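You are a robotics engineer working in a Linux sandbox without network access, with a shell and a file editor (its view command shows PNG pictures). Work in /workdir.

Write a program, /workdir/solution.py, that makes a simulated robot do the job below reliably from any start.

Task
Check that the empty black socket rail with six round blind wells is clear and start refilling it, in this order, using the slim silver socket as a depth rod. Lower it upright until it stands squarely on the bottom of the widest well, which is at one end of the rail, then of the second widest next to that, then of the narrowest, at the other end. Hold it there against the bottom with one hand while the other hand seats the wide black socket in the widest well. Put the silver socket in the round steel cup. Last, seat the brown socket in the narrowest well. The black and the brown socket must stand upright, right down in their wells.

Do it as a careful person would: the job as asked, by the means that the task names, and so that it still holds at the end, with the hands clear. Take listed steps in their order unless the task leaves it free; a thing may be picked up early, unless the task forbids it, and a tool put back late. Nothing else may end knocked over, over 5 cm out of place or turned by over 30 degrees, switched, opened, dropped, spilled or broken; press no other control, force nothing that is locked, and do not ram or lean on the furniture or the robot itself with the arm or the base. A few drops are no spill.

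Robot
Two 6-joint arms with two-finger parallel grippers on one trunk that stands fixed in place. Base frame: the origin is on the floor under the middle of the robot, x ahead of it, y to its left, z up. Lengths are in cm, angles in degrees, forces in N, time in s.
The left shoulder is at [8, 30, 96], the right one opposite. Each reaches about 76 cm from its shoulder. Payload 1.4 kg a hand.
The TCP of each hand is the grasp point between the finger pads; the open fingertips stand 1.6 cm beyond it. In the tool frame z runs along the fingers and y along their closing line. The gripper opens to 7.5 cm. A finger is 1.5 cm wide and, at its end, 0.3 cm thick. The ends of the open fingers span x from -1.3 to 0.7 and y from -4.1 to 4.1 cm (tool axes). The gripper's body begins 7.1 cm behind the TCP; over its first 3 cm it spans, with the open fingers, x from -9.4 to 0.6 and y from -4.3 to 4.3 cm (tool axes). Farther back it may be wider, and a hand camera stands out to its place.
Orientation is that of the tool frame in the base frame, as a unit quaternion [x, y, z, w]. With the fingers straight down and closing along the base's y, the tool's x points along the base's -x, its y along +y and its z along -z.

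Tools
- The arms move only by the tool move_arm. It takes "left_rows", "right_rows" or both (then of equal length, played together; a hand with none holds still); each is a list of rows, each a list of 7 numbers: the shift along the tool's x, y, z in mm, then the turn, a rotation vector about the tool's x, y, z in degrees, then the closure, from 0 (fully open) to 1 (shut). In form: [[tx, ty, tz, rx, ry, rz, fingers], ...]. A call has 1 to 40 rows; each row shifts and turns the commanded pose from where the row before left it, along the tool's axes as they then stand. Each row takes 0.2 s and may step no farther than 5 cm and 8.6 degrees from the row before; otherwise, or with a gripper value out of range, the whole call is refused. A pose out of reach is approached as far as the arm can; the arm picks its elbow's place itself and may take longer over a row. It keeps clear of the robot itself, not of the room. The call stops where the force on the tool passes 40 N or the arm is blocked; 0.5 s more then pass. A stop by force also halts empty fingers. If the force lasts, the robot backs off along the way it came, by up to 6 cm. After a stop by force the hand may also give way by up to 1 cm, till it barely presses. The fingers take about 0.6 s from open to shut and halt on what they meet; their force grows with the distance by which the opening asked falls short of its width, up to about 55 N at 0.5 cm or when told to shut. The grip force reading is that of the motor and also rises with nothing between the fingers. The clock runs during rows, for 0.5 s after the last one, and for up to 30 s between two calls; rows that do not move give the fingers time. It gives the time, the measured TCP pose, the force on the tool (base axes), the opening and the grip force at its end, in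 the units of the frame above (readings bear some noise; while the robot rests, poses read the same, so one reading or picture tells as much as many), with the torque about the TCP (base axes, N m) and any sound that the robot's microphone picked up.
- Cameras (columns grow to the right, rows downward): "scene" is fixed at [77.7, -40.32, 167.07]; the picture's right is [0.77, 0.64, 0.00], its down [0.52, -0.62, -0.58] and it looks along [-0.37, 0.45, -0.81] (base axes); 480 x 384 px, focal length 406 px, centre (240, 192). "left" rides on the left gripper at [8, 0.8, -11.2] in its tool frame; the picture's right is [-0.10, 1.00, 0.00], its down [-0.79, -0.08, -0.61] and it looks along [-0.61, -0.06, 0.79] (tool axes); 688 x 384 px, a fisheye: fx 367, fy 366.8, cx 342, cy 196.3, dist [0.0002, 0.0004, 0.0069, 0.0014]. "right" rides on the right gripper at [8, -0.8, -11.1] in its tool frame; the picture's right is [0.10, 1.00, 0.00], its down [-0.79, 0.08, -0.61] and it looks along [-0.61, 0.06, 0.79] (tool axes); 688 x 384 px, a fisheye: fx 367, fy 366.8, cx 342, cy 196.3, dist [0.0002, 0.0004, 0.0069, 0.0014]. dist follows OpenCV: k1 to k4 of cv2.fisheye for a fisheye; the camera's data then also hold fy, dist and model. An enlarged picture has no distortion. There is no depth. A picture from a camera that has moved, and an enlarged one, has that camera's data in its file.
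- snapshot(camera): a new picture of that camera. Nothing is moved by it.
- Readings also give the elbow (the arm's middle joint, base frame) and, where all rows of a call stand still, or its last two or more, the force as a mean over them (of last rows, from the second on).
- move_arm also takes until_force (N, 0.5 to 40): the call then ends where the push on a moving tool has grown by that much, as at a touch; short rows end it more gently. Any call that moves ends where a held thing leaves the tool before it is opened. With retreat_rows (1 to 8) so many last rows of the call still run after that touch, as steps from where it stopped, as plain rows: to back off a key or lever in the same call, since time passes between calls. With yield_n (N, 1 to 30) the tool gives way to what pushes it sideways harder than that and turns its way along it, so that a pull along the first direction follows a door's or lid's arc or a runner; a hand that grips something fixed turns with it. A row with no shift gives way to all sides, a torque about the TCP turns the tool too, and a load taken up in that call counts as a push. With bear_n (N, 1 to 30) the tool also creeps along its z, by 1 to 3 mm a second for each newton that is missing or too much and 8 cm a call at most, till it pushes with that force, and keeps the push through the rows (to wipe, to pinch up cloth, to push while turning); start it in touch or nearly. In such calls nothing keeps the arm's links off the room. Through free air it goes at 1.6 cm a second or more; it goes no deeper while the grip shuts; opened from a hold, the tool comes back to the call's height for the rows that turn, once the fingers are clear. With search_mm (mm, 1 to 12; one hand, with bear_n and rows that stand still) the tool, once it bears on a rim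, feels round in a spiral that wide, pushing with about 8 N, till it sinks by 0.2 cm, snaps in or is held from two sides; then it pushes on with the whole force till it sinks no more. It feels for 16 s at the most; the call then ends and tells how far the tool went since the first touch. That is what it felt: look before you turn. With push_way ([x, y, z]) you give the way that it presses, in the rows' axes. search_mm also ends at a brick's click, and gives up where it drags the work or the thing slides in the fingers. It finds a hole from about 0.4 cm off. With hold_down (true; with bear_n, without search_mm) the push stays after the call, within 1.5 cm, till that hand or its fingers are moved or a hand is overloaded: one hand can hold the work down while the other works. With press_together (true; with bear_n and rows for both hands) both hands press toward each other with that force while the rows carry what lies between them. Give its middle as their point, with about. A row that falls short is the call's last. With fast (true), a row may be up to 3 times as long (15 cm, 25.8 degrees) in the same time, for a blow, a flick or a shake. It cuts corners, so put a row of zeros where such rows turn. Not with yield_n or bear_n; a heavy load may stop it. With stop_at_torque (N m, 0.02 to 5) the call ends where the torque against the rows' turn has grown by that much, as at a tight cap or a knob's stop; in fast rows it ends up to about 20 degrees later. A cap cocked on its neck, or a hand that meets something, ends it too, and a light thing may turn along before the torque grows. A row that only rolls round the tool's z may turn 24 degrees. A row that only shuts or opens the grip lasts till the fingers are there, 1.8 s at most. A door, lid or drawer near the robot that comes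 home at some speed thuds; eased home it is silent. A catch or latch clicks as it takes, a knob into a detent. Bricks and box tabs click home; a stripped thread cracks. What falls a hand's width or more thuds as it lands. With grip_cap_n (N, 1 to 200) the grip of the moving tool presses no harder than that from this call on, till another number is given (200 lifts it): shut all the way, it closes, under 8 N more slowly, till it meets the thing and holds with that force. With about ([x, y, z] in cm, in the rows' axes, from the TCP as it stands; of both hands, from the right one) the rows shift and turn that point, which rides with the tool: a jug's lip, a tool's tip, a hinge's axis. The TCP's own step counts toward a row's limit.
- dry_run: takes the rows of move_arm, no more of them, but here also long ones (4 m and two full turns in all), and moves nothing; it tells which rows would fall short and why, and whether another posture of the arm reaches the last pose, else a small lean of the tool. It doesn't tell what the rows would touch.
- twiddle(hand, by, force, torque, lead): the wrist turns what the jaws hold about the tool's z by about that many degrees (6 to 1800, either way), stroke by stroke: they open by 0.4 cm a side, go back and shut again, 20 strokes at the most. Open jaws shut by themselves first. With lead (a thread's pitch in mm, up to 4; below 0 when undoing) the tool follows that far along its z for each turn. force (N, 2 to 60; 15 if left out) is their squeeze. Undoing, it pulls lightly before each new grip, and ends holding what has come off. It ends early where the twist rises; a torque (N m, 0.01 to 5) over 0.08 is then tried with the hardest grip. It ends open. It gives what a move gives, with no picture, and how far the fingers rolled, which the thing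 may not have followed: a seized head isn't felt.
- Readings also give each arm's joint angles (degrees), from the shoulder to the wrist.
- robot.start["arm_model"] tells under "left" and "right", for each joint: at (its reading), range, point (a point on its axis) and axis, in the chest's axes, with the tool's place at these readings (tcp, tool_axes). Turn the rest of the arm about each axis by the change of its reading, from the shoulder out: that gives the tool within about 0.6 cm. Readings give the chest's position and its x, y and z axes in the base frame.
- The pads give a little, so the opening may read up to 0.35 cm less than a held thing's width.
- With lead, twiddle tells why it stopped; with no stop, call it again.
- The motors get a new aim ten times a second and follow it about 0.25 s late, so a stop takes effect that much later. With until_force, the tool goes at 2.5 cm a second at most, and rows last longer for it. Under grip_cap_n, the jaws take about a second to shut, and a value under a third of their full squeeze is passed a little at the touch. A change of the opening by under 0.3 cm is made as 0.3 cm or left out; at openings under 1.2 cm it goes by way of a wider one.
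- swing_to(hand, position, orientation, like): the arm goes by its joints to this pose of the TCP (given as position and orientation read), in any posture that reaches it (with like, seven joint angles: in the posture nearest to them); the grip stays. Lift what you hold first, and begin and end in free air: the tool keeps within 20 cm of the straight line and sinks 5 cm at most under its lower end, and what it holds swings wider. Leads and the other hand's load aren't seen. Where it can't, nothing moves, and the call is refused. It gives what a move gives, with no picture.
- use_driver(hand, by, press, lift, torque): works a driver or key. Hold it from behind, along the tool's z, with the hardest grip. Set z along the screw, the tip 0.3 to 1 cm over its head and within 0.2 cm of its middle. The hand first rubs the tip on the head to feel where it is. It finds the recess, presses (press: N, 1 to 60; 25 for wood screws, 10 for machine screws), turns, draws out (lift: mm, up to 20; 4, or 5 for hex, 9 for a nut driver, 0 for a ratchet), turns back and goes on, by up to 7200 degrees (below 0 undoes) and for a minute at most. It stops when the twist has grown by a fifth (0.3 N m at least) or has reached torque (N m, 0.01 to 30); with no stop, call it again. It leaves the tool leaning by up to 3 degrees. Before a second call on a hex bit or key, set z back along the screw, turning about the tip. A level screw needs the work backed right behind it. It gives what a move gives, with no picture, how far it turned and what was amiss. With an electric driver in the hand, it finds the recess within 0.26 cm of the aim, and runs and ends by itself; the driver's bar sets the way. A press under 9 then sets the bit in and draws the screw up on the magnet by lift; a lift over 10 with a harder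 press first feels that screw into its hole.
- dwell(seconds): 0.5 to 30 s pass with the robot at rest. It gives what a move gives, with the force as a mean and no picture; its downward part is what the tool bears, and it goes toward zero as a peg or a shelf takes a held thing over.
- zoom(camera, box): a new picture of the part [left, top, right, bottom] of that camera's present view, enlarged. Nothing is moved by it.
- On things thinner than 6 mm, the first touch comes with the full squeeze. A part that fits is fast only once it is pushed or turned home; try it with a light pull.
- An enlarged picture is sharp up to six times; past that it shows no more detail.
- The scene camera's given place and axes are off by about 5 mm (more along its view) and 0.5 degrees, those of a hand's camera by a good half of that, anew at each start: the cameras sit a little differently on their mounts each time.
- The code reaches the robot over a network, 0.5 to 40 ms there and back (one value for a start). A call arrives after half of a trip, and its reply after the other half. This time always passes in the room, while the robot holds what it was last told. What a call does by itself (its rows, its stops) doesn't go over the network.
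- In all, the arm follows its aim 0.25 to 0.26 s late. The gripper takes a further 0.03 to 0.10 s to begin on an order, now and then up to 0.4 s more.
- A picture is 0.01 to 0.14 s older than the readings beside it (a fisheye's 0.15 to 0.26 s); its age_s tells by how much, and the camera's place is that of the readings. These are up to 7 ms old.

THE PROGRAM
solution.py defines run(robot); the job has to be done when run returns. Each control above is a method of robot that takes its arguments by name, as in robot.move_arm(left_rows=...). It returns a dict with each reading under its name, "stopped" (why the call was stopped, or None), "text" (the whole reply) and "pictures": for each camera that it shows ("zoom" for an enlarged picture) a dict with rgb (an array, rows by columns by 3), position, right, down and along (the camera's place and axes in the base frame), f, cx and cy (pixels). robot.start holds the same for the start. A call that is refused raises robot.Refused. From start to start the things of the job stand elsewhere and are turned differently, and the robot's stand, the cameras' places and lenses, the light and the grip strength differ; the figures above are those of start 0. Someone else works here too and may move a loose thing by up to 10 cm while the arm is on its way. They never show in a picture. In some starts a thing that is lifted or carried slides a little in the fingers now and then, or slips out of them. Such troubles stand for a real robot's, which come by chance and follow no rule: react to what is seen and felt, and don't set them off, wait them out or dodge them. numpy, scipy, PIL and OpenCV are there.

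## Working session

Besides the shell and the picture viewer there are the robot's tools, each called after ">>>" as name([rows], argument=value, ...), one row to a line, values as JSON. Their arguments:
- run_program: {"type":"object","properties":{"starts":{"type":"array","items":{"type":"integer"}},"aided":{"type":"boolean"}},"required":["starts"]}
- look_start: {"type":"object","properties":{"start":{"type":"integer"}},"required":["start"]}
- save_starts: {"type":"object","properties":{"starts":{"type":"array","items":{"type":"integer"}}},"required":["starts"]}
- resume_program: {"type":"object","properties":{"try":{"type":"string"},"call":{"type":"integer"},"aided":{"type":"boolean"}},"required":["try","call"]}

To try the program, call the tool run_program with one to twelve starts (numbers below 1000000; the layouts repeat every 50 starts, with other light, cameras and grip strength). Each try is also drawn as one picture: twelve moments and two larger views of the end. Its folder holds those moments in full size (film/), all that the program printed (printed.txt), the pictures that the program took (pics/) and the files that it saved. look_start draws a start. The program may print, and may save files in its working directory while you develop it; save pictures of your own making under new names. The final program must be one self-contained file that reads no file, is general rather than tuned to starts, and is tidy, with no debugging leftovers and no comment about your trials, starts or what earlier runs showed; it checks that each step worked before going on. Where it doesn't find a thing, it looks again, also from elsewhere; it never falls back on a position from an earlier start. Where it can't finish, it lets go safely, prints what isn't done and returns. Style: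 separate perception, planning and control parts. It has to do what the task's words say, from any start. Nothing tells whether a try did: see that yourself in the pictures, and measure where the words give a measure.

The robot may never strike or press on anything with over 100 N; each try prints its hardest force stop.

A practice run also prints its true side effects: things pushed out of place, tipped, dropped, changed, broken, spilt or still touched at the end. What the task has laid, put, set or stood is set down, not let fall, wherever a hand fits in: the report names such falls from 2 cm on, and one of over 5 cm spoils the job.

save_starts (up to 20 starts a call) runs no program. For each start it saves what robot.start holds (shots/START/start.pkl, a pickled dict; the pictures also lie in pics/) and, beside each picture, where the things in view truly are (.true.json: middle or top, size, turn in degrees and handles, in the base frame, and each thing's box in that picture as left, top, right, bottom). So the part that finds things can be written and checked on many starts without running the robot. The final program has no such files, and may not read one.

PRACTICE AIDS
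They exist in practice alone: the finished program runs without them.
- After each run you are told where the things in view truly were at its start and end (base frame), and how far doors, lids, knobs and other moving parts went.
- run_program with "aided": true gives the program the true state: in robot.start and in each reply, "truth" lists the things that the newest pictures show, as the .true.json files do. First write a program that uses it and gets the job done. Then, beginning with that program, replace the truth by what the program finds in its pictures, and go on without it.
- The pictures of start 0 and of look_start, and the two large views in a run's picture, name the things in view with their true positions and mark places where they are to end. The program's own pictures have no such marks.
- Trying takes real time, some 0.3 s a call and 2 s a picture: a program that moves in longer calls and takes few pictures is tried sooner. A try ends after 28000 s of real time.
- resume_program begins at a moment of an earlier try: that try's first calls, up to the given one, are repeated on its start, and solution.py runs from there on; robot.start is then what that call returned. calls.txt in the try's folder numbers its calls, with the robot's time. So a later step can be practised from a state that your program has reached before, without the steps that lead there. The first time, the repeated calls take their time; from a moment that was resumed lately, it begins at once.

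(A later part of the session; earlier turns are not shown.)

```bash
cd /workdir; mkdir -p dev; cat > dev/tab.py <<'E'
import json,pickle,glob,numpy as np
for s in range(50):
    try: st=pickle.load(open(f'shots/{s}/start.pkl','rb'))
    except: continue
    T={}
    for c in ['scene','left','right']:
        for t in json.load(open(f'shots/{s}/pics/000_{c}.true.json'))['things']: T.setdefault(t['name'],t)
    def g(n):
        t=T.get(n)
        if t is None: return '----'
        return str(t.get('centre',t.get('top')))
    P=st['pictures']['scene'] if 'pictures' in st else st['scene']
    print(s,'cam',P['position'].round(0),P['f'],'rail',g('socket rail'),T['socket rail']['yaw'],'deep',g('deep socket'),'imp',g('impact socket'),'wr',g('wrench socket'),'cup',g('steel parts cup'),'L',st['left_position'],'R',st['right_position'])
    if s<40: print('     ',[ (n,t.get('size')) for n,t in T.items() if 'well' in n or 'socket' in n or 'cup' in n])
E
python3 dev/tab.py
```

```text
0 cam [ 78. -40. 167.] 405.5 rail [58.0, 0.0, 87.1] -120.0 deep [46.3, 3.2, 88.5] imp [52.3, 23.8, 87.5] wr [43.5, -3.1, 88.0] cup [68.9, -20.3, 88.5] L [30.64, 30.09, 88.54] R [30.85, -30.05, 88.5]
      [('deep socket', [1.5, 1.5, 5.0]), ('21 mm well of the 14 to 21 mm rail', [3.5, 3.5]), ('19 mm well of the 14 to 21 mm rail', [3.2, 3.2]), ('14 mm well of the 14 to 21 mm rail', [2.6, 2.6]), ('impact socket', [3.2, 3.0, 3.0]), ('steel parts cup', [10.0, 10.0, 5.0]), ('wrench socket', [2.3, 2.2, 4.0]), ('socket rail', [20.1, 4.1, 2.2])]
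1 cam [ 22.  58. 157.] 407.5 rail [63.0, -5.0, 87.1] -120.0 deep [43.9, 4.7, 88.5] imp [65.5, 13.5, 87.5] wr [50.4, -13.6, 88.0] cup [78.3, -19.9, 88.5] L [30.81, 29.99, 88.5] R [39.73, -30.28, 88.37]
      [('deep socket', [1.5, 1.5, 5.0]), ('21 mm well of the 14 to 21 mm rail', [3.5, 3.5]), ('19 mm well of the 14 to 21 mm rail', [3.2, 3.2]), ('14 mm well of the 14 to 21 mm rail', [2.6, 2.6]), ('impact socket', [3.2, 3.0, 3.0]), ('steel parts cup', [10.0, 10.0, 5.0]), ('wrench socket', [2.3, 2.2, 4.0]), ('socket rail', [20.1, 4.1, 2.2])]
2 cam [ 76. -57. 153.] 442.8 rail [58.0, 5.0, 87.1] -120.0 deep [39.6, 3.5, 88.5] imp [55.7, 25.1, 87.5] wr [42.4, -2.7, 88.0] cup [52.9, -28.5, 88.5] L [39.79, 29.75, 88.5] R [30.29, -30.1, 88.44]
      [('deep socket', [1.5, 1.5, 5.0]), ('21 mm well of the 14 to 21 mm rail', [3.5, 3.5]), ('19 mm well of the 14 to 21 mm rail', [3.2, 3.2]), ('14 mm well of the 14 to 21 mm rail', [2.6, 2.6]), ('impact socket', [3.2, 3.0, 3.0]), ('steel parts cup', [10.0, 10.0, 5.0]), ('wrench socket', [2.3, 2.2, 4.0]), ('socket rail', [20.1, 4.1, 2.2])]
3 cam [ 52.  45. 170.] 527.5 rail [58.0, -5.0, 87.1] -120.0 deep [41.9, -1.5, 88.5] imp [39.1, 3.1, 87.5] wr [55.4, -22.2, 88.0] cup [54.6, -34.6, 88.5] L [30.67, 30.05, 88.48] R [30.56, -29.96, 88.45]
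      [('deep socket', [1.5, 1.5, 5.0]), ('21 mm well of the 14 to 21 mm rail', [3.5, 3.5]), ('19 mm well of the 14 to 21 mm rail', [3.2, 3.2]), ('14 mm well of the 14 to 21 mm rail', [2.6, 2.6]), ('impact socket', [3.2, 3.0, 3.0]), ('steel parts cup', [10.0, 10.0, 5.0]), ('wrench socket', [2.3, 2.2, 4.0]), ('socket rail', [20.1, 4.1, 2.2])]
4 cam [ 19.  47. 166.] 401.3 rail [63.0, -5.0, 87.1] -120.0 deep [45.5, 1.1, 88.5] imp [55.2, 10.0, 87.5] wr [49.9, -9.6, 88.0] cup [58.7, -34.2, 88.5] L [30.61, 30.02, 88.55] R [39.86, -29.99, 88.49]
      [('deep socket', [1.5, 1.5, 5.0]), ('21 mm well of the 14 to 21 mm rail', [3.5, 3.5]), ('19 mm well of the 14 to 21 mm rail', [3.2, 3.2]), ('14 mm well of the 14 to 21 mm rail', [2.6, 2.6]), ('impact socket', [3.2, 3.0, 3.0]), ('steel parts cup', [10.0, 10.0, 5.0]), ('wrench socket', [2.3, 2.2, 4.0]), ('socket rail', [20.1, 4.1, 2.2])]
5 cam [ 15.  39. 169.] 374.7 rail [58.0, 0.0, 87.1] -120.0 deep [44.1, 1.2, 88.5] imp [60.7, 22.8, 87.5] wr [60.0, -20.3, 88.0] cup [73.5, -19.0, 88.5] L [30.63, 30.04, 88.44] R [30.7, -29.98, 88.42]
      [('deep socket', [1.5, 1.5, 5.0]), ('21 mm well of the 14 to 21 mm rail', [3.5, 3.5]), ('19 mm well of the 14 to 21 mm rail', [3.2, 3.2]), ('14 mm well of the 14 to 21 mm rail', [2.6, 2.6]), ('impact socket', [3.2, 3.0, 3.0]), ('steel parts cup', [10.0, 10.0, 5.0]), ('wrench socket', [2.3, 2.2, 4.0]), ('socket rail', [20.1, 4.1, 2.2])]
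6 cam [ 75. -54. 155.] 402.0 rail [53.0, 0.0, 87.1] -120.0 deep [38.1, -5.8, 88.5] imp [38.8, 21.6, 87.5] wr [41.6, -16.0, 88.0] cup [58.5, -26.4, 88.5] L [49.69, 30.23, 88.52] R [39.83, -29.99, 88.56]
      [('deep socket', [1.5, 1.5, 5.0]), ('21 mm well of the 14 to 21 mm rail', [3.5, 3.5]), ('19 mm well of the 14 to 21 mm rail', [3.2, 3.2]), ('14 mm well of the 14 to 21 mm rail', [2.6, 2.6]), ('impact socket', [3.2, 3.0, 3.0]), ('steel parts cup', [10.0, 10.0, 5.0]), ('wrench socket', [2.3, 2.2, 4.0]), ('socket rail', [20.1, 4.1, 2.2])]
7 cam [ 71.  64. 161.] 492.4 rail [63.0, 5.0, 87.1] -120.0 deep [49.0, 13.0, 88.5] imp [47.9, 30.6, 87.5] wr [46.9, -8.8, 88.0] cup [79.9, -18.4, 88.5] L [39.77, 30.03, 88.57] R [39.55, -29.75, 88.46]
      [('deep socket', [1.5, 1.5, 5.0]), ('21 mm well of the 14 to 21 mm rail', [3.5, 3.5]), ('19 mm well of the 14 to 21 mm rail', [3.2, 3.2]), ('14 mm well of the 14 to 21 mm rail', [2.6, 2.6]), ('impact socket', [3.2, 3.0, 3.0]), ('steel parts cup', [10.0, 10.0, 5.0]), ('wrench socket', [2.3, 2.2, 4.0]), ('socket rail', [20.1, 4.1, 2.2])]
8 cam [ 25.  42. 169.] 375.5 rail [63.0, 0.0, 87.1] -120.0 deep [46.2, -1.1, 88.5] imp [55.4, 15.8, 87.5] wr [51.9, -27.3, 88.0] cup [78.0, -21.4, 88.5] L [39.83, 30.33, 88.81] R [39.45, -29.95, 88.44]
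      [('deep socket', [1.5, 1.5, 5.0]), ('21 mm well of the 14 to 21 mm rail', [3.5, 3.5]), ('19 mm well of the 14 to 21 mm rail', [3.2, 3.2]), ('14 mm well of the 14 to 21 mm rail', [2.6, 2.6]), ('impact socket', [3.2, 3.0, 3.0]), ('steel parts cup', [10.0, 10.0, 5.0]), ('wrench socket', [2.3, 2.2, 4.0]), ('socket rail', [20.1, 4.1, 2.2])]
9 cam [ 42.  64. 148.] 527.5 rail [53.0, 0.0, 87.1] -120.0 deep [39.6, -8.8, 88.5] imp [42.3, 4.8, 87.5] wr [57.2, -15.6, 88.0] cup [46.8, -25.2, 88.5] L [30.27, 29.79, 88.69] R [30.84, -30.03, 88.45]
      [('deep socket', [1.5, 1.5, 5.0]), ('21 mm well of the 14 to 21 mm rail', [3.5, 3.5]), ('19 mm well of the 14 to 21 mm rail', [3.2, 3.2]), ('14 mm well of the 14 to 21 mm rail', [2.6, 2.6]), ('impact socket', [3.2, 3.0, 3.0]), ('steel parts cup', [10.0, 10.0, 5.0]), ('wrench socket', [2.3, 2.2, 4.0]), ('socket rail', [20.1, 4.1, 2.2])]
10 cam [ 88. -26. 165.] 433.0 rail [63.0, 5.0, 87.1] -120.0 deep [48.7, 7.5, 88.5] imp [44.8, 13.7, 87.5] wr [44.9, 0.8, 88.0] cup [64.9, -16.6, 88.5] L [39.82, 30.32, 88.64] R [39.74, -30.29, 88.5]
      [('deep socket', [1.5, 1.5, 5.0]), ('21 mm well of the 14 to 21 mm rail', [3.5, 3.5]), ('19 mm well of the 14 to 21 mm rail', [3.2, 3.2]), ('14 mm well of the 14 to 21 mm rail', [2.6, 2.6]), ('impact socket', [3.2, 3.0, 3.0]), ('steel parts cup', [10.0, 10.0, 5.0]), ('wrench socket', [2.3, 2.2, 4.0]), ('socket rail', [20.1, 4.1, 2.2])]
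11 cam [ 91.  50. 151.] 492.8 rail [63.0, 0.0, 87.1] -120.0 deep [51.5, -1.9, 88.5] imp [47.9, 15.8, 87.5] wr [50.0, -22.1, 88.0] cup [71.1, -19.0, 88.5] L [39.8, 29.96, 88.52] R [39.76, -30.14, 88.45]
      [('deep socket', [1.5, 1.5, 5.0]), ('21 mm well of the 14 to 21 mm rail', [3.5, 3.5]), ('19 mm well of the 14 to 21 mm rail', [3.2, 3.2]), ('14 mm well of the 14 to 21 mm rail', [2.6, 2.6]), ('impact socket', [3.2, 3.0, 3.0]), ('steel parts cup', [10.0, 10.0, 5.0]), ('wrench socket', [2.3, 2.2, 4.0]), ('socket rail', [20.1, 4.1, 2.2])]
12 cam [ 77. -48. 158.] 406.2 rail [58.0, 10.0, 87.1] -120.0 deep [40.6, 5.9, 88.5] imp [40.2, 17.6, 87.5] wr [51.2, -18.0, 88.0] cup [63.3, -23.0, 88.5] L [39.73, 30.24, 88.52] R [30.28, -30.06, 88.46]
      [('deep socket', [1.5, 1.5, 5.0]), ('21 mm well of the 14 to 21 mm rail', [3.5, 3.5]), ('19 mm well of the 14 to 21 mm rail', [3.2, 3.2]), ('14 mm well of the 14 to 21 mm rail', [2.6, 2.6]), ('impact socket', [3.2, 3.0, 3.0]), ('steel parts cup', [10.0, 10.0, 5.0]), ('wrench socket', [2.3, 2.2, 4.0]), ('socket rail', [20.1, 4.1, 2.2])]
13 cam [ 81.  42. 161.] 466.6 rail [58.0, -5.0, 87.1] -120.0 deep [37.8, -9.9, 88.5] imp [38.1, 14.8, 87.5] wr [41.4, -15.0, 88.0] cup [67.5, -22.0, 88.5] L [30.6, 29.81, 88.49] R [30.63, -30.21, 88.48]
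      [('deep socket', [1.5, 1.5, 5.0]), ('21 mm well of the 14 to 21 mm rail', [3.5, 3.5]), ('19 mm well of the 14 to 21 mm rail', [3.2, 3.2]), ('14 mm well of the 14 to 21 mm rail', [2.6, 2.6]), ('impact socket', [3.2, 3.0, 3.0]), ('steel parts cup', [10.0, 10.0, 5.0]), ('wrench socket', [2.3, 2.2, 4.0]), ('socket rail', [20.1, 4.1, 2.2])]
14 cam [ 48.  61. 154.] 525.1 rail [63.0, 0.0, 87.1] -120.0 deep [50.3, -1.1, 88.5] imp [64.1, 15.4, 87.5] wr [63.4, -18.7, 88.0] cup [58.2, -32.4, 88.5] L [39.33, 30.03, 88.76] R [39.81, -30.02, 88.39]
      [('deep socket', [1.5, 1.5, 5.0]), ('21 mm well of the 14 to 21 mm rail', [3.5, 3.5]), ('19 mm well of the 14 to 21 mm rail', [3.2, 3.2]), ('14 mm well of the 14 to 21 mm rail', [2.6, 2.6]), ('impact socket', [3.2, 3.0, 3.0]), ('steel parts cup', [10.0, 10.0, 5.0]), ('wrench socket', [2.3, 2.2, 4.0]), ('socket rail', [20.1, 4.1, 2.2])]
15 cam [ 67. -52. 162.] 422.2 rail [58.0, 0.0, 87.1] -120.0 deep [53.0, 12.4, 88.5] imp [43.5, 16.2, 87.5] wr [42.8, -12.2, 88.0] cup [66.5, -20.5, 88.5] L [30.68, 30.04, 88.52] R [30.82, -29.99, 88.46]
      [('deep socket', [1.5, 1.5, 5.0]), ('21 mm well of the 14 to 21 mm rail', [3.5, 3.5]), ('19 mm well of the 14 to 21 mm rail', [3.2, 3.2]), ('14 mm well of the 14 to 21 mm rail', [2.6, 2.6]), ('impact socket', [3.2, 3.0, 3.0]), ('steel parts cup', [10.0, 10.0, 5.0]), ('wrench socket', [2.3, 2.2, 4.0]), ('socket rail', [20.1, 4.1, 2.2])]
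16 cam [ 79. -40. 163.] 411.8 rail [58.0, 10.0, 87.1] -120.0 deep [43.7, 6.9, 88.5] imp [39.9, 20.9, 87.5] wr [61.4, -6.6, 88.0] cup [63.6, -18.2, 88.5] L [39.92, 30.03, 88.61] R [30.68, -30.02, 88.49]
      [('deep socket', [1.5, 1.5, 5.0]), ('21 mm well of the 14 to 21 mm rail', [3.5, 3.5]), ('19 mm well of the 14 to 21 mm rail', [3.2, 3.2]), ('14 mm well of the 14 to 21 mm rail', [2.6, 2.6]), ('impact socket', [3.2, 3.0, 3.0]), ('steel parts cup', [10.0, 10.0, 5.0]), ('wrench socket', [2.3, 2.2, 4.0]), ('socket rail', [20.1, 4.1, 2.2])]
17 cam [ 24.  62. 152.] 381.1 rail [63.0, -5.0, 87.1] -120.0 deep [47.0, -13.1, 88.5] imp [58.6, 8.3, 87.5] wr [50.2, -28.6, 88.0] cup [67.2, -22.7, 88.5] L [30.68, 30.21, 88.54] R [39.69, -29.94, 88.47]
      [('deep socket', [1.5, 1.5, 5.0]), ('21 mm well of the 14 to 21 mm rail', [3.5, 3.5]), ('19 mm well of the 14 to 21 mm rail', [3.2, 3.2]), ('14 mm well of the 14 to 21 mm rail', [2.6, 2.6]), ('impact socket', [3.2, 3.0, 3.0]), ('steel parts cup', [10.0, 10.0, 5.0]), ('wrench socket', [2.3, 2.2, 4.0]), ('socket rail', [20.1, 4.1, 2.2])]
18 cam [ 23.  51. 163.] 429.4 rail [58.0, 0.0, 87.1] -120.0 deep [40.4, 7.6, 88.5] imp [60.9, 18.7, 87.5] wr [44.1, -7.9, 88.0] cup [62.2, -28.2, 88.5] L [30.87, 29.8, 88.56] R [30.54, -30.23, 88.42]
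      [('deep socket', [1.5, 1.5, 5.0]), ('21 mm well of the 14 to 21 mm rail', [3.5, 3.5]), ('19 mm well of the 14 to 21 mm rail', [3.2, 3.2]), ('14 mm well of the 14 to 21 mm rail', [2.6, 2.6]), ('impact socket', [3.2, 3.0, 3.0]), ('steel parts cup', [10.0, 10.0, 5.0]), ('wrench socket', [2.3, 2.2, 4.0]), ('socket rail', [20.1, 4.1, 2.2])]
19 cam [ 29.  57. 155.] 389.2 rail [63.0, 0.0, 87.1] -120.0 deep [47.4, 3.4, 88.5] imp [68.2, 16.5, 87.5] wr [51.5, -22.8, 88.0] cup [72.0, -18.5, 88.5] L [39.82, 30.09, 88.49] R [39.73, -30.32, 88.4]
      [('deep socket', [1.5, 1.5, 5.0]), ('21 mm well of the 14 to 21 mm rail', [3.5, 3.5]), ('19 mm well of the 14 to 21 mm rail', [3.2, 3.2]), ('14 mm well of the 14 to 21 mm rail', [2.6, 2.6]), ('impact socket', [3.2, 3.0, 3.0]), ('steel parts cup', [10.0, 10.0, 5.0]), ('wrench socket', [2.3, 2.2, 4.0]), ('socket rail', [20.1, 4.1, 2.2])]
20 cam [ 94.  50. 146.] 425.7 rail [63.0, 5.0, 87.1] -120.0 deep [52.0, 3.3, 88.5] imp [66.2, 22.7, 87.5] wr [49.9, -17.1, 88.0] cup [59.5, -25.2, 88.5] L [39.81, 30.04, 88.49] R [39.75, -30.25, 88.38]
      [('deep socket', [1.5, 1.5, 5.0]), ('21 mm well of the 14 to 21 mm rail', [3.5, 3.5]), ('19 mm well of the 14 to 21 mm rail', [3.2, 3.2]), ('14 mm well of the 14 to 21 mm rail', [2.6, 2.6]), ('impact socket', [3.2, 3.0, 3.0]), ('steel parts cup', [10.0, 10.0, 5.0]), ('wrench socket', [2.3, 2.2, 4.0]), ('socket rail', [20.1, 4.1, 2.2])]
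21 cam [ 17.  54. 158.] 398.1 rail [58.0, 0.0, 87.1] -120.0 deep [40.3, -2.4, 88.5] imp [52.3, 13.1, 87.5] wr [46.8, -18.6, 88.0] cup [67.0, -29.5, 88.5] L [30.62, 30.01, 88.5] R [30.85, -30.14, 88.46]
      [('deep socket', [1.5, 1.5, 5.0]), ('21 mm well of the 14 to 21 mm rail', [3.5, 3.5]), ('19 mm well of the 14 to 21 mm rail', [3.2, 3.2]), ('14 mm well of the 14 to 21 mm rail', [2.6, 2.6]), ('impact socket', [3.2, 3.0, 3.0]), ('steel parts cup', [10.0, 10.0, 5.0]), ('wrench socket', [2.3, 2.2, 4.0]), ('socket rail', [20.1, 4.1, 2.2])]
22 cam [ 68. -61. 148.] 500.2 rail [58.0, 5.0, 87.1] -120.0 deep [46.4, 15.6, 88.5] imp [40.3, 19.5, 87.5] wr [47.8, 3.7, 88.0] cup [60.6, -14.0, 88.5] L [39.5, 29.77, 88.93] R [30.63, -30.03, 88.44]
      [('deep socket', [1.5, 1.5, 5.0]), ('21 mm well of the 14 to 21 mm rail', [3.5, 3.5]), ('19 mm well of the 14 to 21 mm rail', [3.2, 3.2]), ('14 mm well of the 14 to 21 mm rail', [2.6, 2.6]), ('impact socket', [3.2, 3.0, 3.0]), ('steel parts cup', [10.0, 10.0, 5.0]), ('wrench socket', [2.3, 2.2, 4.0]), ('socket rail', [20.1, 4.1, 2.2])]
23 cam [ 65. -58. 162.] 431.4 rail [63.0, 0.0, 87.1] -120.0 deep [45.5, 0.7, 88.5] imp [43.4, 23.4, 87.5] wr [49.1, -10.1, 88.0] cup [71.2, -19.1, 88.5] L [39.88, 30.17, 88.52] R [39.55, -30.08, 88.46]
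      [('deep socket', [1.5, 1.5, 5.0]), ('21 mm well of the 14 to 21 mm rail', [3.5, 3.5]), ('19 mm well of the 14 to 21 mm rail', [3.2, 3.2]), ('14 mm well of the 14 to 21 mm rail', [2.6, 2.6]), ('impact socket', [3.2, 3.0, 3.0]), ('steel parts cup', [10.0, 10.0, 5.0]), ('wrench socket', [2.3, 2.2, 4.0]), ('socket rail', [20.1, 4.1, 2.2])]
24 cam [ 63. -56. 158.] 413.2 rail [63.0, 5.0, 87.1] -120.0 deep [43.3, -1.8, 88.5] imp [49.9, 23.2, 87.5] wr [65.7, -8.7, 88.0] cup [71.6, -19.5, 88.5] L [39.38, 30.02, 88.92] R [39.97, -29.76, 88.52]
      [('deep socket', [1.5, 1.5, 5.0]), ('21 mm well of the 14 to 21 mm rail', [3.5, 3.5]), ('19 mm well of the 14 to 21 mm rail', [3.2, 3.2]), ('14 mm well of the 14 to 21 mm rail', [2.6, 2.6]), ('impact socket', [3.2, 3.0, 3.0]), ('steel parts cup', [10.0, 10.0, 5.0]), ('wrench socket', [2.3, 2.2, 4.0]), ('socket rail', [20.1, 4.1, 2.2])]
25 cam [ 78. -37. 164.] 400.1 rail [53.0, 5.0, 87.1] -120.0 deep [40.1, 4.6, 88.5] imp [34.4, 21.3, 87.5] wr [45.0, -20.7, 88.0] cup [59.2, -20.0, 88.5] L [39.8, 29.95, 88.58] R [39.82, -30.11, 88.52]
      [('deep socket', [1.5, 1.5, 5.0]), ('21 mm well of the 14 to 21 mm rail', [3.5, 3.5]), ('19 mm well of the 14 to 21 mm rail', [3.2, 3.2]), ('14 mm well of the 14 to 21 mm rail', [2.6, 2.6]), ('impact socket', [3.2, 3.0, 3.0]), ('steel parts cup', [10.0, 10.0, 5.0]), ('wrench socket', [2.3, 2.2, 4.0]), ('socket rail', [20.1, 4.1, 2.2])]
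26 cam [ 80. -55. 144.] 475.7 rail [53.0, 5.0, 87.1] -120.0 deep [42.9, 9.5, 88.5] imp [51.8, 18.1, 87.5] wr [45.5, -15.6, 88.0] cup [62.2, -18.4, 88.5] L [39.72, 29.8, 88.61] R [39.75, -29.77, 88.53]
      [('deep socket', [1.5, 1.5, 5.0]), ('21 mm well of the 14 to 21 mm rail', [3.5, 3.5]), ('19 mm well of the 14 to 21 mm rail', [3.2, 3.2]), ('14 mm well of the 14 to 21 mm rail', [2.6, 2.6]), ('impact socket', [3.2, 3.0, 3.0]), ('steel parts cup', [10.0, 10.0, 5.0]), ('wrench socket', [2.3, 2.2, 4.0]), ('socket rail', [20.1, 4.1, 2.2])]
27 cam [ 80. -61. 146.] 424.4 rail [68.0, 10.0, 87.1] -120.0 deep [50.6, 7.9, 88.5] imp [52.4, 26.6, 87.5] wr [61.5, -4.7, 88.0] cup [66.5, -23.9, 88.5] L [39.71, 30.08, 88.59] R [39.72, -29.74, 88.43]
      [('deep socket', [1.5, 1.5, 5.0]), ('21 mm well of the 14 to 21 mm rail', [3.5, 3.5]), ('19 mm well of the 14 to 21 mm rail', [3.2, 3.2]), ('14 mm well of the 14 to 21 mm rail', [2.6, 2.6]), ('impact socket', [3.2, 3.0, 3.0]), ('steel parts cup', [10.0, 10.0, 5.0]), ('wrench socket', [2.3, 2.2, 4.0]), ('socket rail', [20.1, 4.1, 2.2])]
28 cam [ 80. -50. 165.] 422.9 rail [58.0, 0.0, 87.1] -120.0 deep [47.0, -10.0, 88.5] imp [44.2, 8.7, 87.5] wr [45.3, -20.0, 88.0] cup [56.4, -34.6, 88.5] L [30.29, 30.02, 89.05] R [30.89, -29.89, 88.51]
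      [('deep socket', [1.5, 1.5, 5.0]), ('21 mm well of the 14 to 21 mm rail', [3.5, 3.5]), ('19 mm well of the 14 to 21 mm rail', [3.2, 3.2]), ('14 mm well of the 14 to 21 mm rail', [2.6, 2.6]), ('impact socket', [3.2, 3.0, 3.0]), ('steel parts cup', [10.0, 10.0, 5.0]), ('wrench socket', [2.3, 2.2, 4.0]), ('socket rail', [20.1, 4.1, 2.2])]
29 cam [ 86.  44. 166.] 467.8 rail [63.0, 0.0, 87.1] -120.0 deep [50.3, 9.5, 88.5] imp [68.5, 18.2, 87.5] wr [48.8, -7.6, 88.0] cup [81.3, -21.7, 88.5] L [40.01, 29.97, 88.61] R [39.8, -30.08, 88.44]
      [('deep socket', [1.5, 1.5, 5.0]), ('21 mm well of the 14 to 21 mm rail', [3.5, 3.5]), ('19 mm well of the 14 to 21 mm rail', [3.2, 3.2]), ('14 mm well of the 14 to 21 mm rail', [2.6, 2.6]), ('impact socket', [3.2, 3.0, 3.0]), ('steel parts cup', [10.0, 10.0, 5.0]), ('wrench socket', [2.3, 2.2, 4.0]), ('socket rail', [20.1, 4.1, 2.2])]
30 cam [ 65. -52. 167.] 391.6 rail [58.0, 0.0, 87.1] -120.0 deep [42.2, 3.3, 88.5] imp [43.2, 18.3, 87.5] wr [46.0, -14.5, 88.0] cup [53.5, -31.7, 88.5] L [30.45, 29.95, 88.71] R [30.55, -30.25, 88.47]
      [('deep socket', [1.5, 1.5, 5.0]), ('21 mm well of the 14 to 21 mm rail', [3.5, 3.5]), ('19 mm well of the 14 to 21 mm rail', [3.2, 3.2]), ('14 mm well of the 14 to 21 mm rail', [2.6, 2.6]), ('impact socket', [3.2, 3.0, 3.0]), ('steel parts cup', [10.0, 10.0, 5.0]), ('wrench socket', [2.3, 2.2, 4.0]), ('socket rail', [20.1, 4.1, 2.2])]
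31 cam [ 71. -70. 146.] 405.6 rail [63.0, 5.0, 87.1] -120.0 deep [45.0, 5.9, 88.5] imp [51.5, 30.6, 87.5] wr [64.5, -7.5, 88.0] cup [72.2, -27.2, 88.5] L [39.85, 30.27, 88.53] R [39.42, -30.03, 88.44]
      [('deep socket', [1.5, 1.5, 5.0]), ('21 mm well of the 14 to 21 mm rail', [3.5, 3.5]), ('19 mm well of the 14 to 21 mm rail', [3.2, 3.2]), ('14 mm well of the 14 to 21 mm rail', [2.6, 2.6]), ('impact socket', [3.2, 3.0, 3.0]), ('steel parts cup', [10.0, 10.0, 5.0]), ('wrench socket', [2.3, 2.2, 4.0]), ('socket rail', [20.1, 4.1, 2.2])]
32 cam [ 31.  56. 162.] 525.5 rail [63.0, -5.0, 87.1] -120.0 deep [43.0, -6.2, 88.5] imp [52.4, 15.0, 87.5] wr [51.6, -23.9, 88.0] cup [68.5, -27.0, 88.5] L [30.52, 30.05, 88.59] R [39.79, -30.08, 88.53]
      [('deep socket', [1.5, 1.5, 5.0]), ('21 mm well of the 14 to 21 mm rail', [3.5, 3.5]), ('19 mm well of the 14 to 21 mm rail', [3.2, 3.2]), ('14 mm well of the 14 to 21 mm rail', [2.6, 2.6]), ('impact socket', [3.2, 3.0, 3.0]), ('steel parts cup', [10.0, 10.0, 5.0]), ('wrench socket', [2.3, 2.2, 4.0]), ('socket rail', [20.1, 4.1, 2.2])]
33 cam [ 60. -48. 164.] 397.8 rail [53.0, 0.0, 87.1] -120.0 deep [43.3, 12.8, 88.5] imp [45.4, 26.1, 87.5] wr [39.7, -5.4, 88.0] cup [64.9, -19.2, 88.5] L [49.69, 30.41, 88.51] R [39.92, -30.05, 88.57]
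      [('deep socket', [1.5, 1.5, 5.0]), ('21 mm well of the 14 to 21 mm rail', [3.5, 3.5]), ('19 mm well of the 14 to 21 mm rail', [3.2, 3.2]), ('14 mm well of the 14 to 21 mm rail', [2.6, 2.6]), ('impact socket', [3.2, 3.0, 3.0]), ('steel parts cup', [10.0, 10.0, 5.0]), ('wrench socket', [2.3, 2.2, 4.0]), ('socket rail', [20.1, 4.1, 2.2])]
34 cam [ 71.  52. 158.] 520.2 rail [58.0, 0.0, 87.1] -120.0 deep [40.5, 5.9, 88.5] imp [49.0, 19.8, 87.5] wr [41.4, -2.9, 88.0] cup [61.1, -34.1, 88.5] L [30.64, 30.0, 88.45] R [30.37, -30.19, 88.44]
      [('deep socket', [1.5, 1.5, 5.0]), ('21 mm well of the 14 to 21 mm rail', [3.5, 3.5]), ('19 mm well of the 14 to 21 mm rail', [3.2, 3.2]), ('14 mm well of the 14 to 21 mm rail', [2.6, 2.6]), ('impact socket', [3.2, 3.0, 3.0]), ('steel parts cup', [10.0, 10.0, 5.0]), ('wrench socket', [2.3, 2.2, 4.0]), ('socket rail', [20.1, 4.1, 2.2])]
35 cam [ 68. -52. 165.] 379.3 rail [58.0, 0.0, 87.1] -120.0 deep [39.8, -5.0, 88.5] imp [37.9, 16.4, 87.5] wr [44.4, -26.5, 88.0] cup [55.0, -32.7, 88.5] L [30.65, 30.2, 88.46] R [30.6, -29.88, 88.44]
      [('deep socket', [1.5, 1.5, 5.0]), ('21 mm well of the 14 to 21 mm rail', [3.5, 3.5]), ('19 mm well of the 14 to 21 mm rail', [3.2, 3.2]), ('14 mm well of the 14 to 21 mm rail', [2.6, 2.6]), ('impact socket', [3.2, 3.0, 3.0]), ('steel parts cup', [10.0, 10.0, 5.0]), ('wrench socket', [2.3, 2.2, 4.0]), ('socket rail', [20.1, 4.1, 2.2])]
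36 cam [ 21. -53. 163.] 395.2 rail [63.0, 15.0, 87.1] -120.0 deep [43.0, 14.7, 88.5] imp [49.7, 22.1, 87.5] wr [51.1, 7.6, 88.0] cup [65.0, -17.5, 88.5] L [39.77, 29.74, 88.65] R [39.85, -30.05, 88.47]
      [('deep socket', [1.5, 1.5, 5.0]), ('21 mm well of the 14 to 21 mm rail', [3.5, 3.5]), ('19 mm well of the 14 to 21 mm rail', [3.2, 3.2]), ('14 mm well of the 14 to 21 mm rail', [2.6, 2.6]), ('impact socket', [3.2, 3.0, 3.0]), ('steel parts cup', [10.0, 10.0, 5.0]), ('wrench socket', [2.3, 2.2, 4.0]), ('socket rail', [20.1, 4.1, 2.2])]
37 cam [ 69. -64. 158.] 401.2 rail [58.0, 0.0, 87.1] -120.0 deep [47.3, 6.6, 88.5] imp [43.6, 14.0, 87.5] wr [56.8, -16.2, 88.0] cup [64.2, -32.7, 88.5] L [30.63, 30.22, 88.43] R [30.83, -30.27, 88.46]
      [('deep socket', [1.5, 1.5, 5.0]), ('21 mm well of the 14 to 21 mm rail', [3.5, 3.5]), ('19 mm well of the 14 to 21 mm rail', [3.2, 3.2]), ('14 mm well of the 14 to 21 mm rail', [2.6, 2.6]), ('impact socket', [3.2, 3.0, 3.0]), ('steel parts cup', [10.0, 10.0, 5.0]), ('wrench socket', [2.3, 2.2, 4.0]), ('socket rail', [20.1, 4.1, 2.2])]
38 cam [ 12. -44. 165.] 396.5 rail [58.0, 5.0, 87.1] -120.0 deep [45.0, -6.2, 88.5] imp [38.8, 16.1, 87.5] wr [56.8, -8.8, 88.0] cup [57.6, -25.6, 88.5] L [39.81, 29.92, 88.51] R [30.29, -30.26, 88.45]
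      [('deep socket', [1.5, 1.5, 5.0]), ('21 mm well of the 14 to 21 mm rail', [3.5, 3.5]), ('19 mm well of the 14 to 21 mm rail', [3.2, 3.2]), ('14 mm well of the 14 to 21 mm rail', [2.6, 2.6]), ('impact socket', [3.2, 3.0, 3.0]), ('steel parts cup', [10.0, 10.0, 5.0]), ('wrench socket', [2.3, 2.2, 4.0]), ('socket rail', [20.1, 4.1, 2.2])]
39 cam [ 61.  61. 151.] 453.9 rail [58.0, 5.0, 87.1] -120.0 deep [48.5, 4.8, 88.5] imp [52.4, 26.4, 87.5] wr [43.4, -6.0, 88.0] cup [59.0, -18.4, 88.5] L [39.69, 29.75, 88.47] R [30.31, -30.19, 88.42]
      [('deep socket', [1.5, 1.5, 5.0]), ('21 mm well of the 14 to 21 mm rail', [3.5, 3.5]), ('19 mm well of the 14 to 21 mm rail', [3.2, 3.2]), ('14 mm well of the 14 to 21 mm rail', [2.6, 2.6]), ('impact socket', [3.2, 3.0, 3.0]), ('steel parts cup', [10.0, 10.0, 5.0]), ('wrench socket', [2.3, 2.2, 4.0]), ('socket rail', [20.1, 4.1, 2.2])]
```

```bash
cd /workdir; cat > dev/mont.py <<'E'
import pickle,numpy as np,cv2
for k in range(0,40,12):
    ims=[]
    for s in range(k,k+12):
        try: st=pickle.load(open(f'shots/{s}/start.pkl','rb')); im=st['pictures']['scene']['rgb'].copy()
        except: im=np.zeros((384,480,3),np.uint8)
        cv2.putText(im,str(s),(5,20),0,0.7,(255,255,0),2); ims.append(im)
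    M=np.vstack([np.hstack(ims[i:i+4]) for i in range(0,12,4)])
    cv2.imwrite(f'dev/m{k}.png',M[...,::-1])
E
python3 dev/mont.py
```

```text
(no output)
```

View /workdir/dev/m0.png

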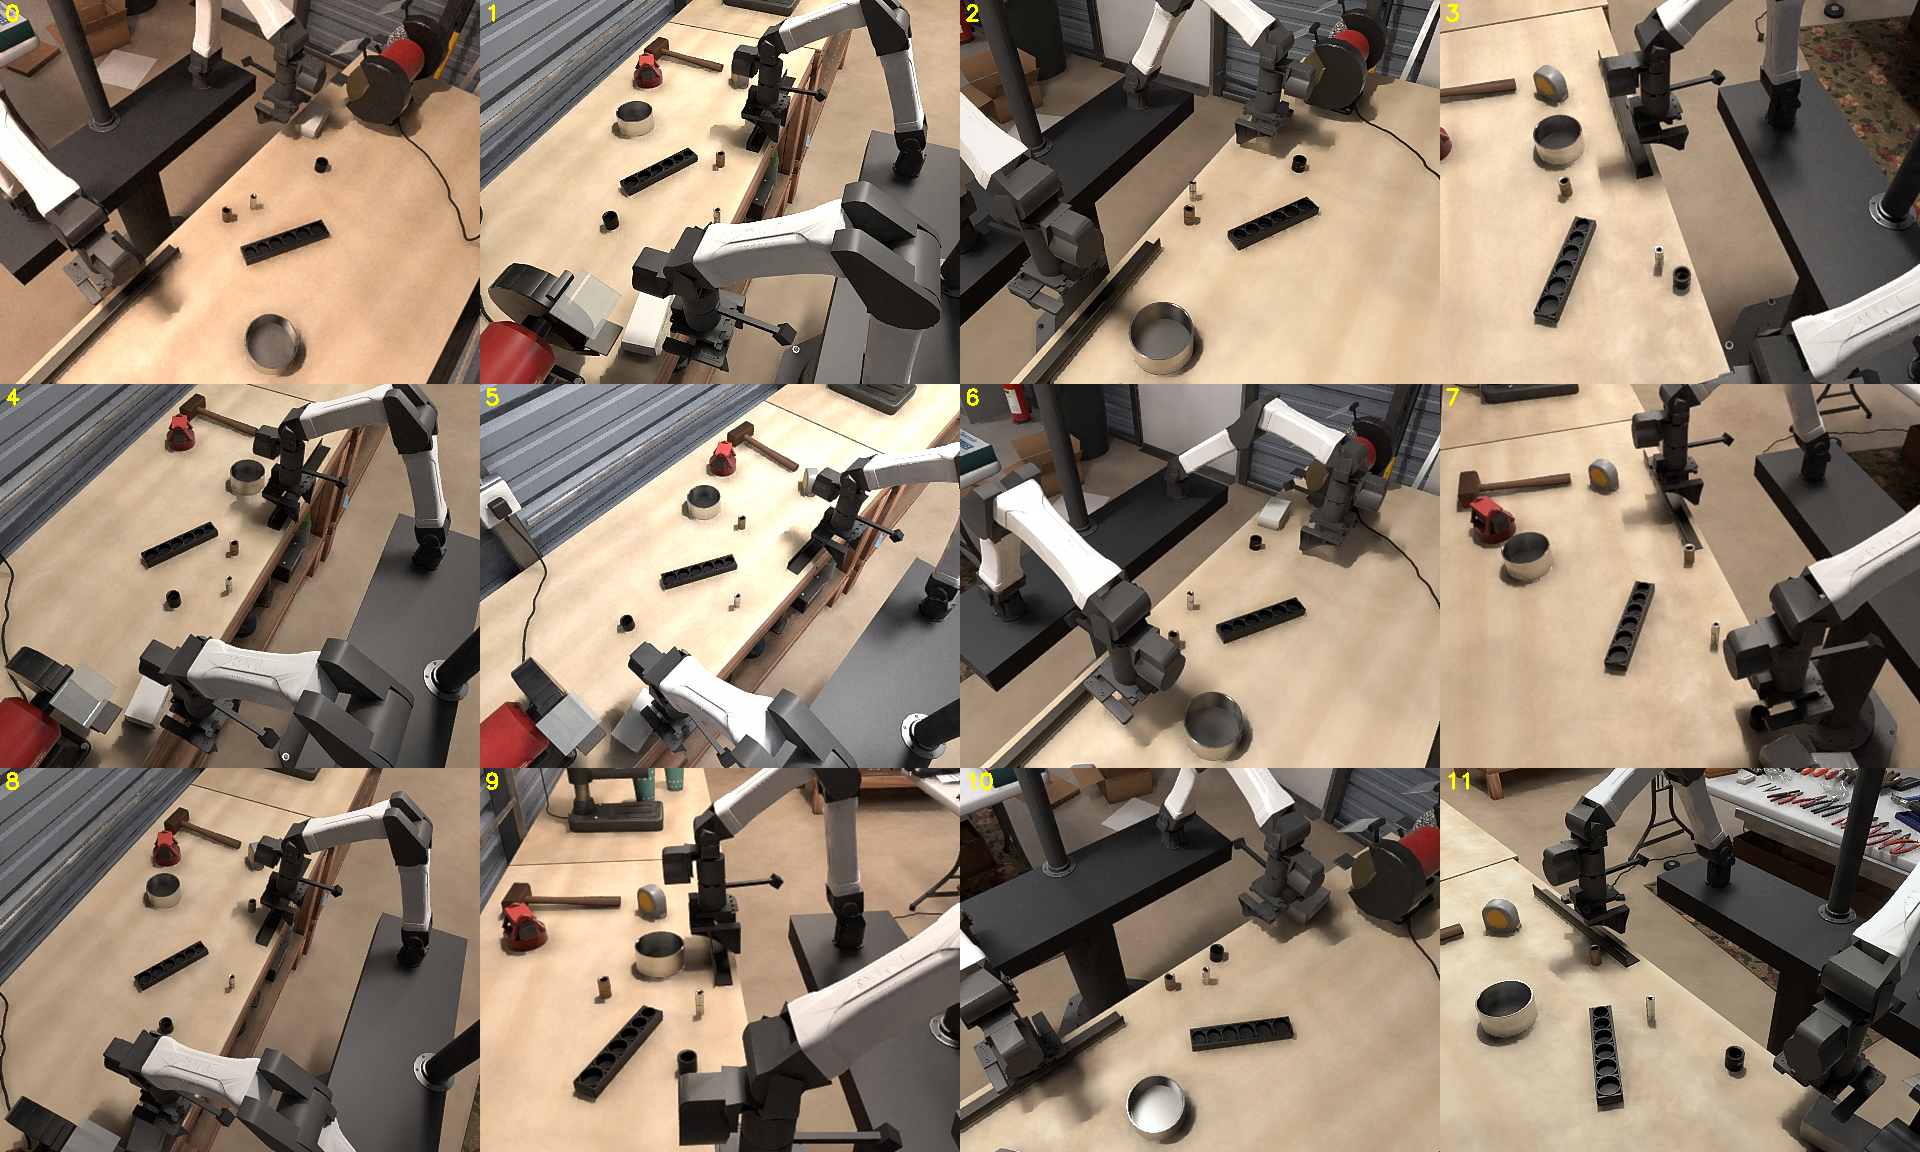

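```bash
cd /workdir; cat > dev/kin.py <<'E'
import numpy as np
from scipy.spatial.transform import Rotation as Rot
def rotv(v):
    v=np.asarray(v,float); a=np.linalg.norm(v)
    if a<1e-12: return np.eye(3)
    k=v/a; K=np.array([[0,-k[2],k[1]],[k[2],0,-k[0]],[-k[1],k[0],0]])
    return np.eye(3)+np.sin(a)*K+(1-np.cos(a))*K@K
def logr(R): return Rot.from_matrix(R).as_rotvec()
def tool_R(heading,tilt):
    return rotv([0,0,np.radians(heading)])@rotv([0,-np.radians(tilt),0])@np.diag([-1.,1,-1])
class Kin:
    def __init__(s,start,side):
        m=start['arm_model'][side]; ax=np.array(start['chest axes']).T; c=np.array(start['chest position'])
        s.idx=[i for i,a in enumerate(m['axis']) if np.linalg.norm(a)>.5]
        s.at=np.array(m['at'])[s.idx]; s.rng=np.array(m['range'])[s.idx]
        s.pt=np.array(m['point'])[s.idx]@ax.T+c; a=np.array(m['axis'])[s.idx]@ax.T; s.ax=a/np.linalg.norm(a,axis=1)[:,None]
        s.tcp=ax@np.array(m['tcp'])+c; s.R0=Rot.from_matrix(ax@np.array(m['tool_axes']).T).as_matrix()
    def fk(s,q):
        R=np.eye(3); t=np.zeros(3); P=[];A=[]
        for i in range(6):
            P.append(R@s.pt[i]+t); A.append(R@s.ax[i])
            Ri=rotv(s.ax[i]*np.radians(q[i]-s.at[i])); t=t+R@(s.pt[i]-Ri@s.pt[i]); R=R@Ri
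        return R@s.tcp+t,R@s.R0,np.array(P),np.array(A)
    def ik(s,p,R,q=None,it=60):
        q=s.at.copy() if q is None else np.array(q,float)
        for _ in range(it):
            pp,RR,P,A=s.fk(q); e=np.r_[p-pp,20*logr(R@RR.T)]
            if np.linalg.norm(e)<.01: break
            J=np.vstack([np.cross(A,pp-P).T,20*A.T])
            d=np.degrees(np.linalg.solve(J.T@J+.3*np.eye(6),J.T@e)); d*=min(1,20/max(1e-9,abs(d).max()))
            q=np.clip(q+d,s.rng[:,0],s.rng[:,1])
        return q,np.linalg.norm(e)
if __name__=='__main__':
    import pickle
    st=pickle.load(open('shots/0/start.pkl','rb')); k=Kin(st,'right')
    print('max radial reach at z=90 (rows tilt, cols heading rel. to radial)')
    H=[0,15,30,45,60,75,90,105,120,135,150]
    print('     ',H)
    for tilt in [-60,-45,-30,-15,0,15,30,40,45,50,55,60,70]:
        row=[]
        for h in H:
            best=0;q=None
            for r in np.arange(40,80,.5):
                q,e=k.ik(np.array([6+r,-30,90.]),tool_R(h,tilt),q)
                if e<.1: best=r;qb=q
            row.append(best)
        print(tilt,row)
E
python3 dev/kin.py | sed 's/np.float64//g; s/[()]//g'
```

```text
max radial reach at z=90 rows tilt, cols heading rel. to radial
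      [0, 15, 30, 45, 60, 75, 90, 105, 120, 135, 150]
-60 [0, 0, 0, 0, 0, 0, 40.5, 54.5, 62.0, 0, 0]
-45 [0, 0, 0, 0, 0, 0, 46.0, 54.5, 60.5, 0, 0]
-30 [0, 0, 0, 0, 0, 42.0, 48.0, 53.5, 58.0, 0, 0]
-15 [0, 0, 0, 40.0, 42.5, 45.5, 49.0, 52.0, 55.0, 0, 0]
0 [45.0, 45.0, 45.5, 46.5, 47.0, 48.0, 49.5, 50.5, 51.5, 0, 0]
15 [52.0, 52.0, 52.0, 51.5, 51.0, 50.0, 49.0, 48.0, 0, 0, 0]
30 [59.0, 58.5, 57.5, 56.0, 54.5, 52.0, 48.5, 44.0, 0, 0, 0]
40 [63.5, 63.0, 61.5, 59.5, 56.5, 52.5, 47.0, 0, 0, 0, 0]
45 [65.5, 65.0, 63.5, 61.0, 57.5, 53.0, 46.0, 0, 0, 0, 0]
50 [67.5, 67.0, 65.5, 62.5, 58.5, 53.5, 45.0, 0, 0, 0, 0]
55 [69.5, 69.0, 67.0, 64.0, 59.5, 54.0, 42.5, 0, 0, 0, 0]
60 [71.0, 70.5, 68.5, 65.5, 60.5, 54.0, 0, 0, 0, 0, 0]
70 [74.0, 73.5, 71.5, 68.5, 63.0, 54.0, 0, 0, 0, 0, 0]
```

```bash
cd /workdir; cat > dev/explib.py <<'E'
import pickle,time
import numpy as np, cv2
from scipy.spatial.transform import Rotation as Rot
class Rec:
    def __init__(s,robot):
        s.r=robot; s.last=robot.start; s.log=[('start',{},robot.start)]
    def call(s,name,**kw):
        o=getattr(s.r,name)(**kw); s.log.append((name,kw,o))
        if 'left_position' in o: s.last=o
        return o
    def save(s): pickle.dump(s.log,open('log.pkl','wb'))
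    def pose(s,h): return np.array(s.last[h+'_position']),Rot.from_quat(s.last[h+'_orientation']).as_matrix()
    def rows(s,p0,R0,p,R,g,step=3.,ang=7.):
        w=logr(R0.T@R); n=int(max(1,np.ceil(np.linalg.norm(p-p0)/step),np.ceil(np.degrees(np.linalg.norm(w))/ang)))
        return [[*map(float,10*(R0@rotv(w*i/n)).T@(p-p0)/n),*map(float,np.degrees(w)/n),g] for i in range(n)]
    def go(s,h,p,R,g=0.,step=3.,**kw):
        p0,R0=s.pose(h); p=np.array(p,float)
        o=s.call('move_arm',**{h+'_rows':s.rows(p0,R0,p,R,g,step)},**kw)
        p1,R1=s.pose(h)
        print(h,'err',(p1-p).round(2),np.degrees(logr(R1@R.T)).round(1),'F',o[h+'_ft_force'],'w',o[h+'_grip_width'],o['stopped'],'t',o['time'])
        return o
def proj(pic,P):
    d=np.asarray(P,float)-pic['position']; x,y,z=d@pic['right'],d@pic['down'],d@pic['along']
    if pic.get('model')=='fisheye':
        r=np.hypot(x,y); t=np.arctan2(r,z); k=pic['dist']; td=t*(1+k[0]*t**2+k[1]*t**4+k[2]*t**6+k[3]*t**8)
        return np.stack([pic['cx']+pic['f']*td*x/r,pic['cy']+pic['fy']*td*y/r],-1)
    return np.stack([pic['cx']+pic['f']*x/z,pic['cy']+pic.get('fy',pic['f'])*y/z],-1)
E
cat > dev/mk.sh <<'E'
#!/bin/bash
cd /workdir; (sed '/^if __name__/,$d' dev/kin.py; cat dev/explib.py $1) > solution.py
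E
chmod +x dev/mk.sh
cat > dev/e1.py <<'E'
def run(robot):
    r=Rec(robot); sc=robot.start['pictures']['scene']
    print(robot.start.keys())
    T={t['name']:t for t in robot.start['truth']} if isinstance(robot.start['truth'],list) else robot.start['truth']
    for n,w in [('deep socket',40),('impact socket',40),('wrench socket',40),('socket rail',55),('steel parts cup',45)]:
        u,v=proj(sc,T[n]['centre']); o=r.call('zoom',camera='scene',box=[int(u-w),int(v-w*.8),int(u+w),int(v+w*.8)])
    print(o.keys(),{k:(v if k!='rgb' else v.shape) for k,v in o['pictures']['zoom'].items()})
    o=r.go('right',[30,-30,100],tool_R(0,0)); print(o['text'],o.keys(),o['pictures'].keys())
    r.go('right',[30,-30,100],tool_R(0,0))
    r.go('right',[45,-10,103],tool_R(27,15))
    r.go('right',[45,-10,103],tool_R(27,15))
    r.call('snapshot',camera='right')
    r.go('right',[52,-8,97],tool_R(27,30))
    r.call('snapshot',camera='right')
    r.go('right',[54,-8,96],tool_R(27,45))
    r.call('snapshot',camera='right')
    r.call('snapshot',camera='scene')
    u,v=proj(sc,[45,-13,101]); r.call('zoom',camera='scene',box=[int(u-80),int(v-64),int(u+80),int(v+64)])
    r.save()
E
dev/mk.sh dev/e1.py
```

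```text
(no output)
```

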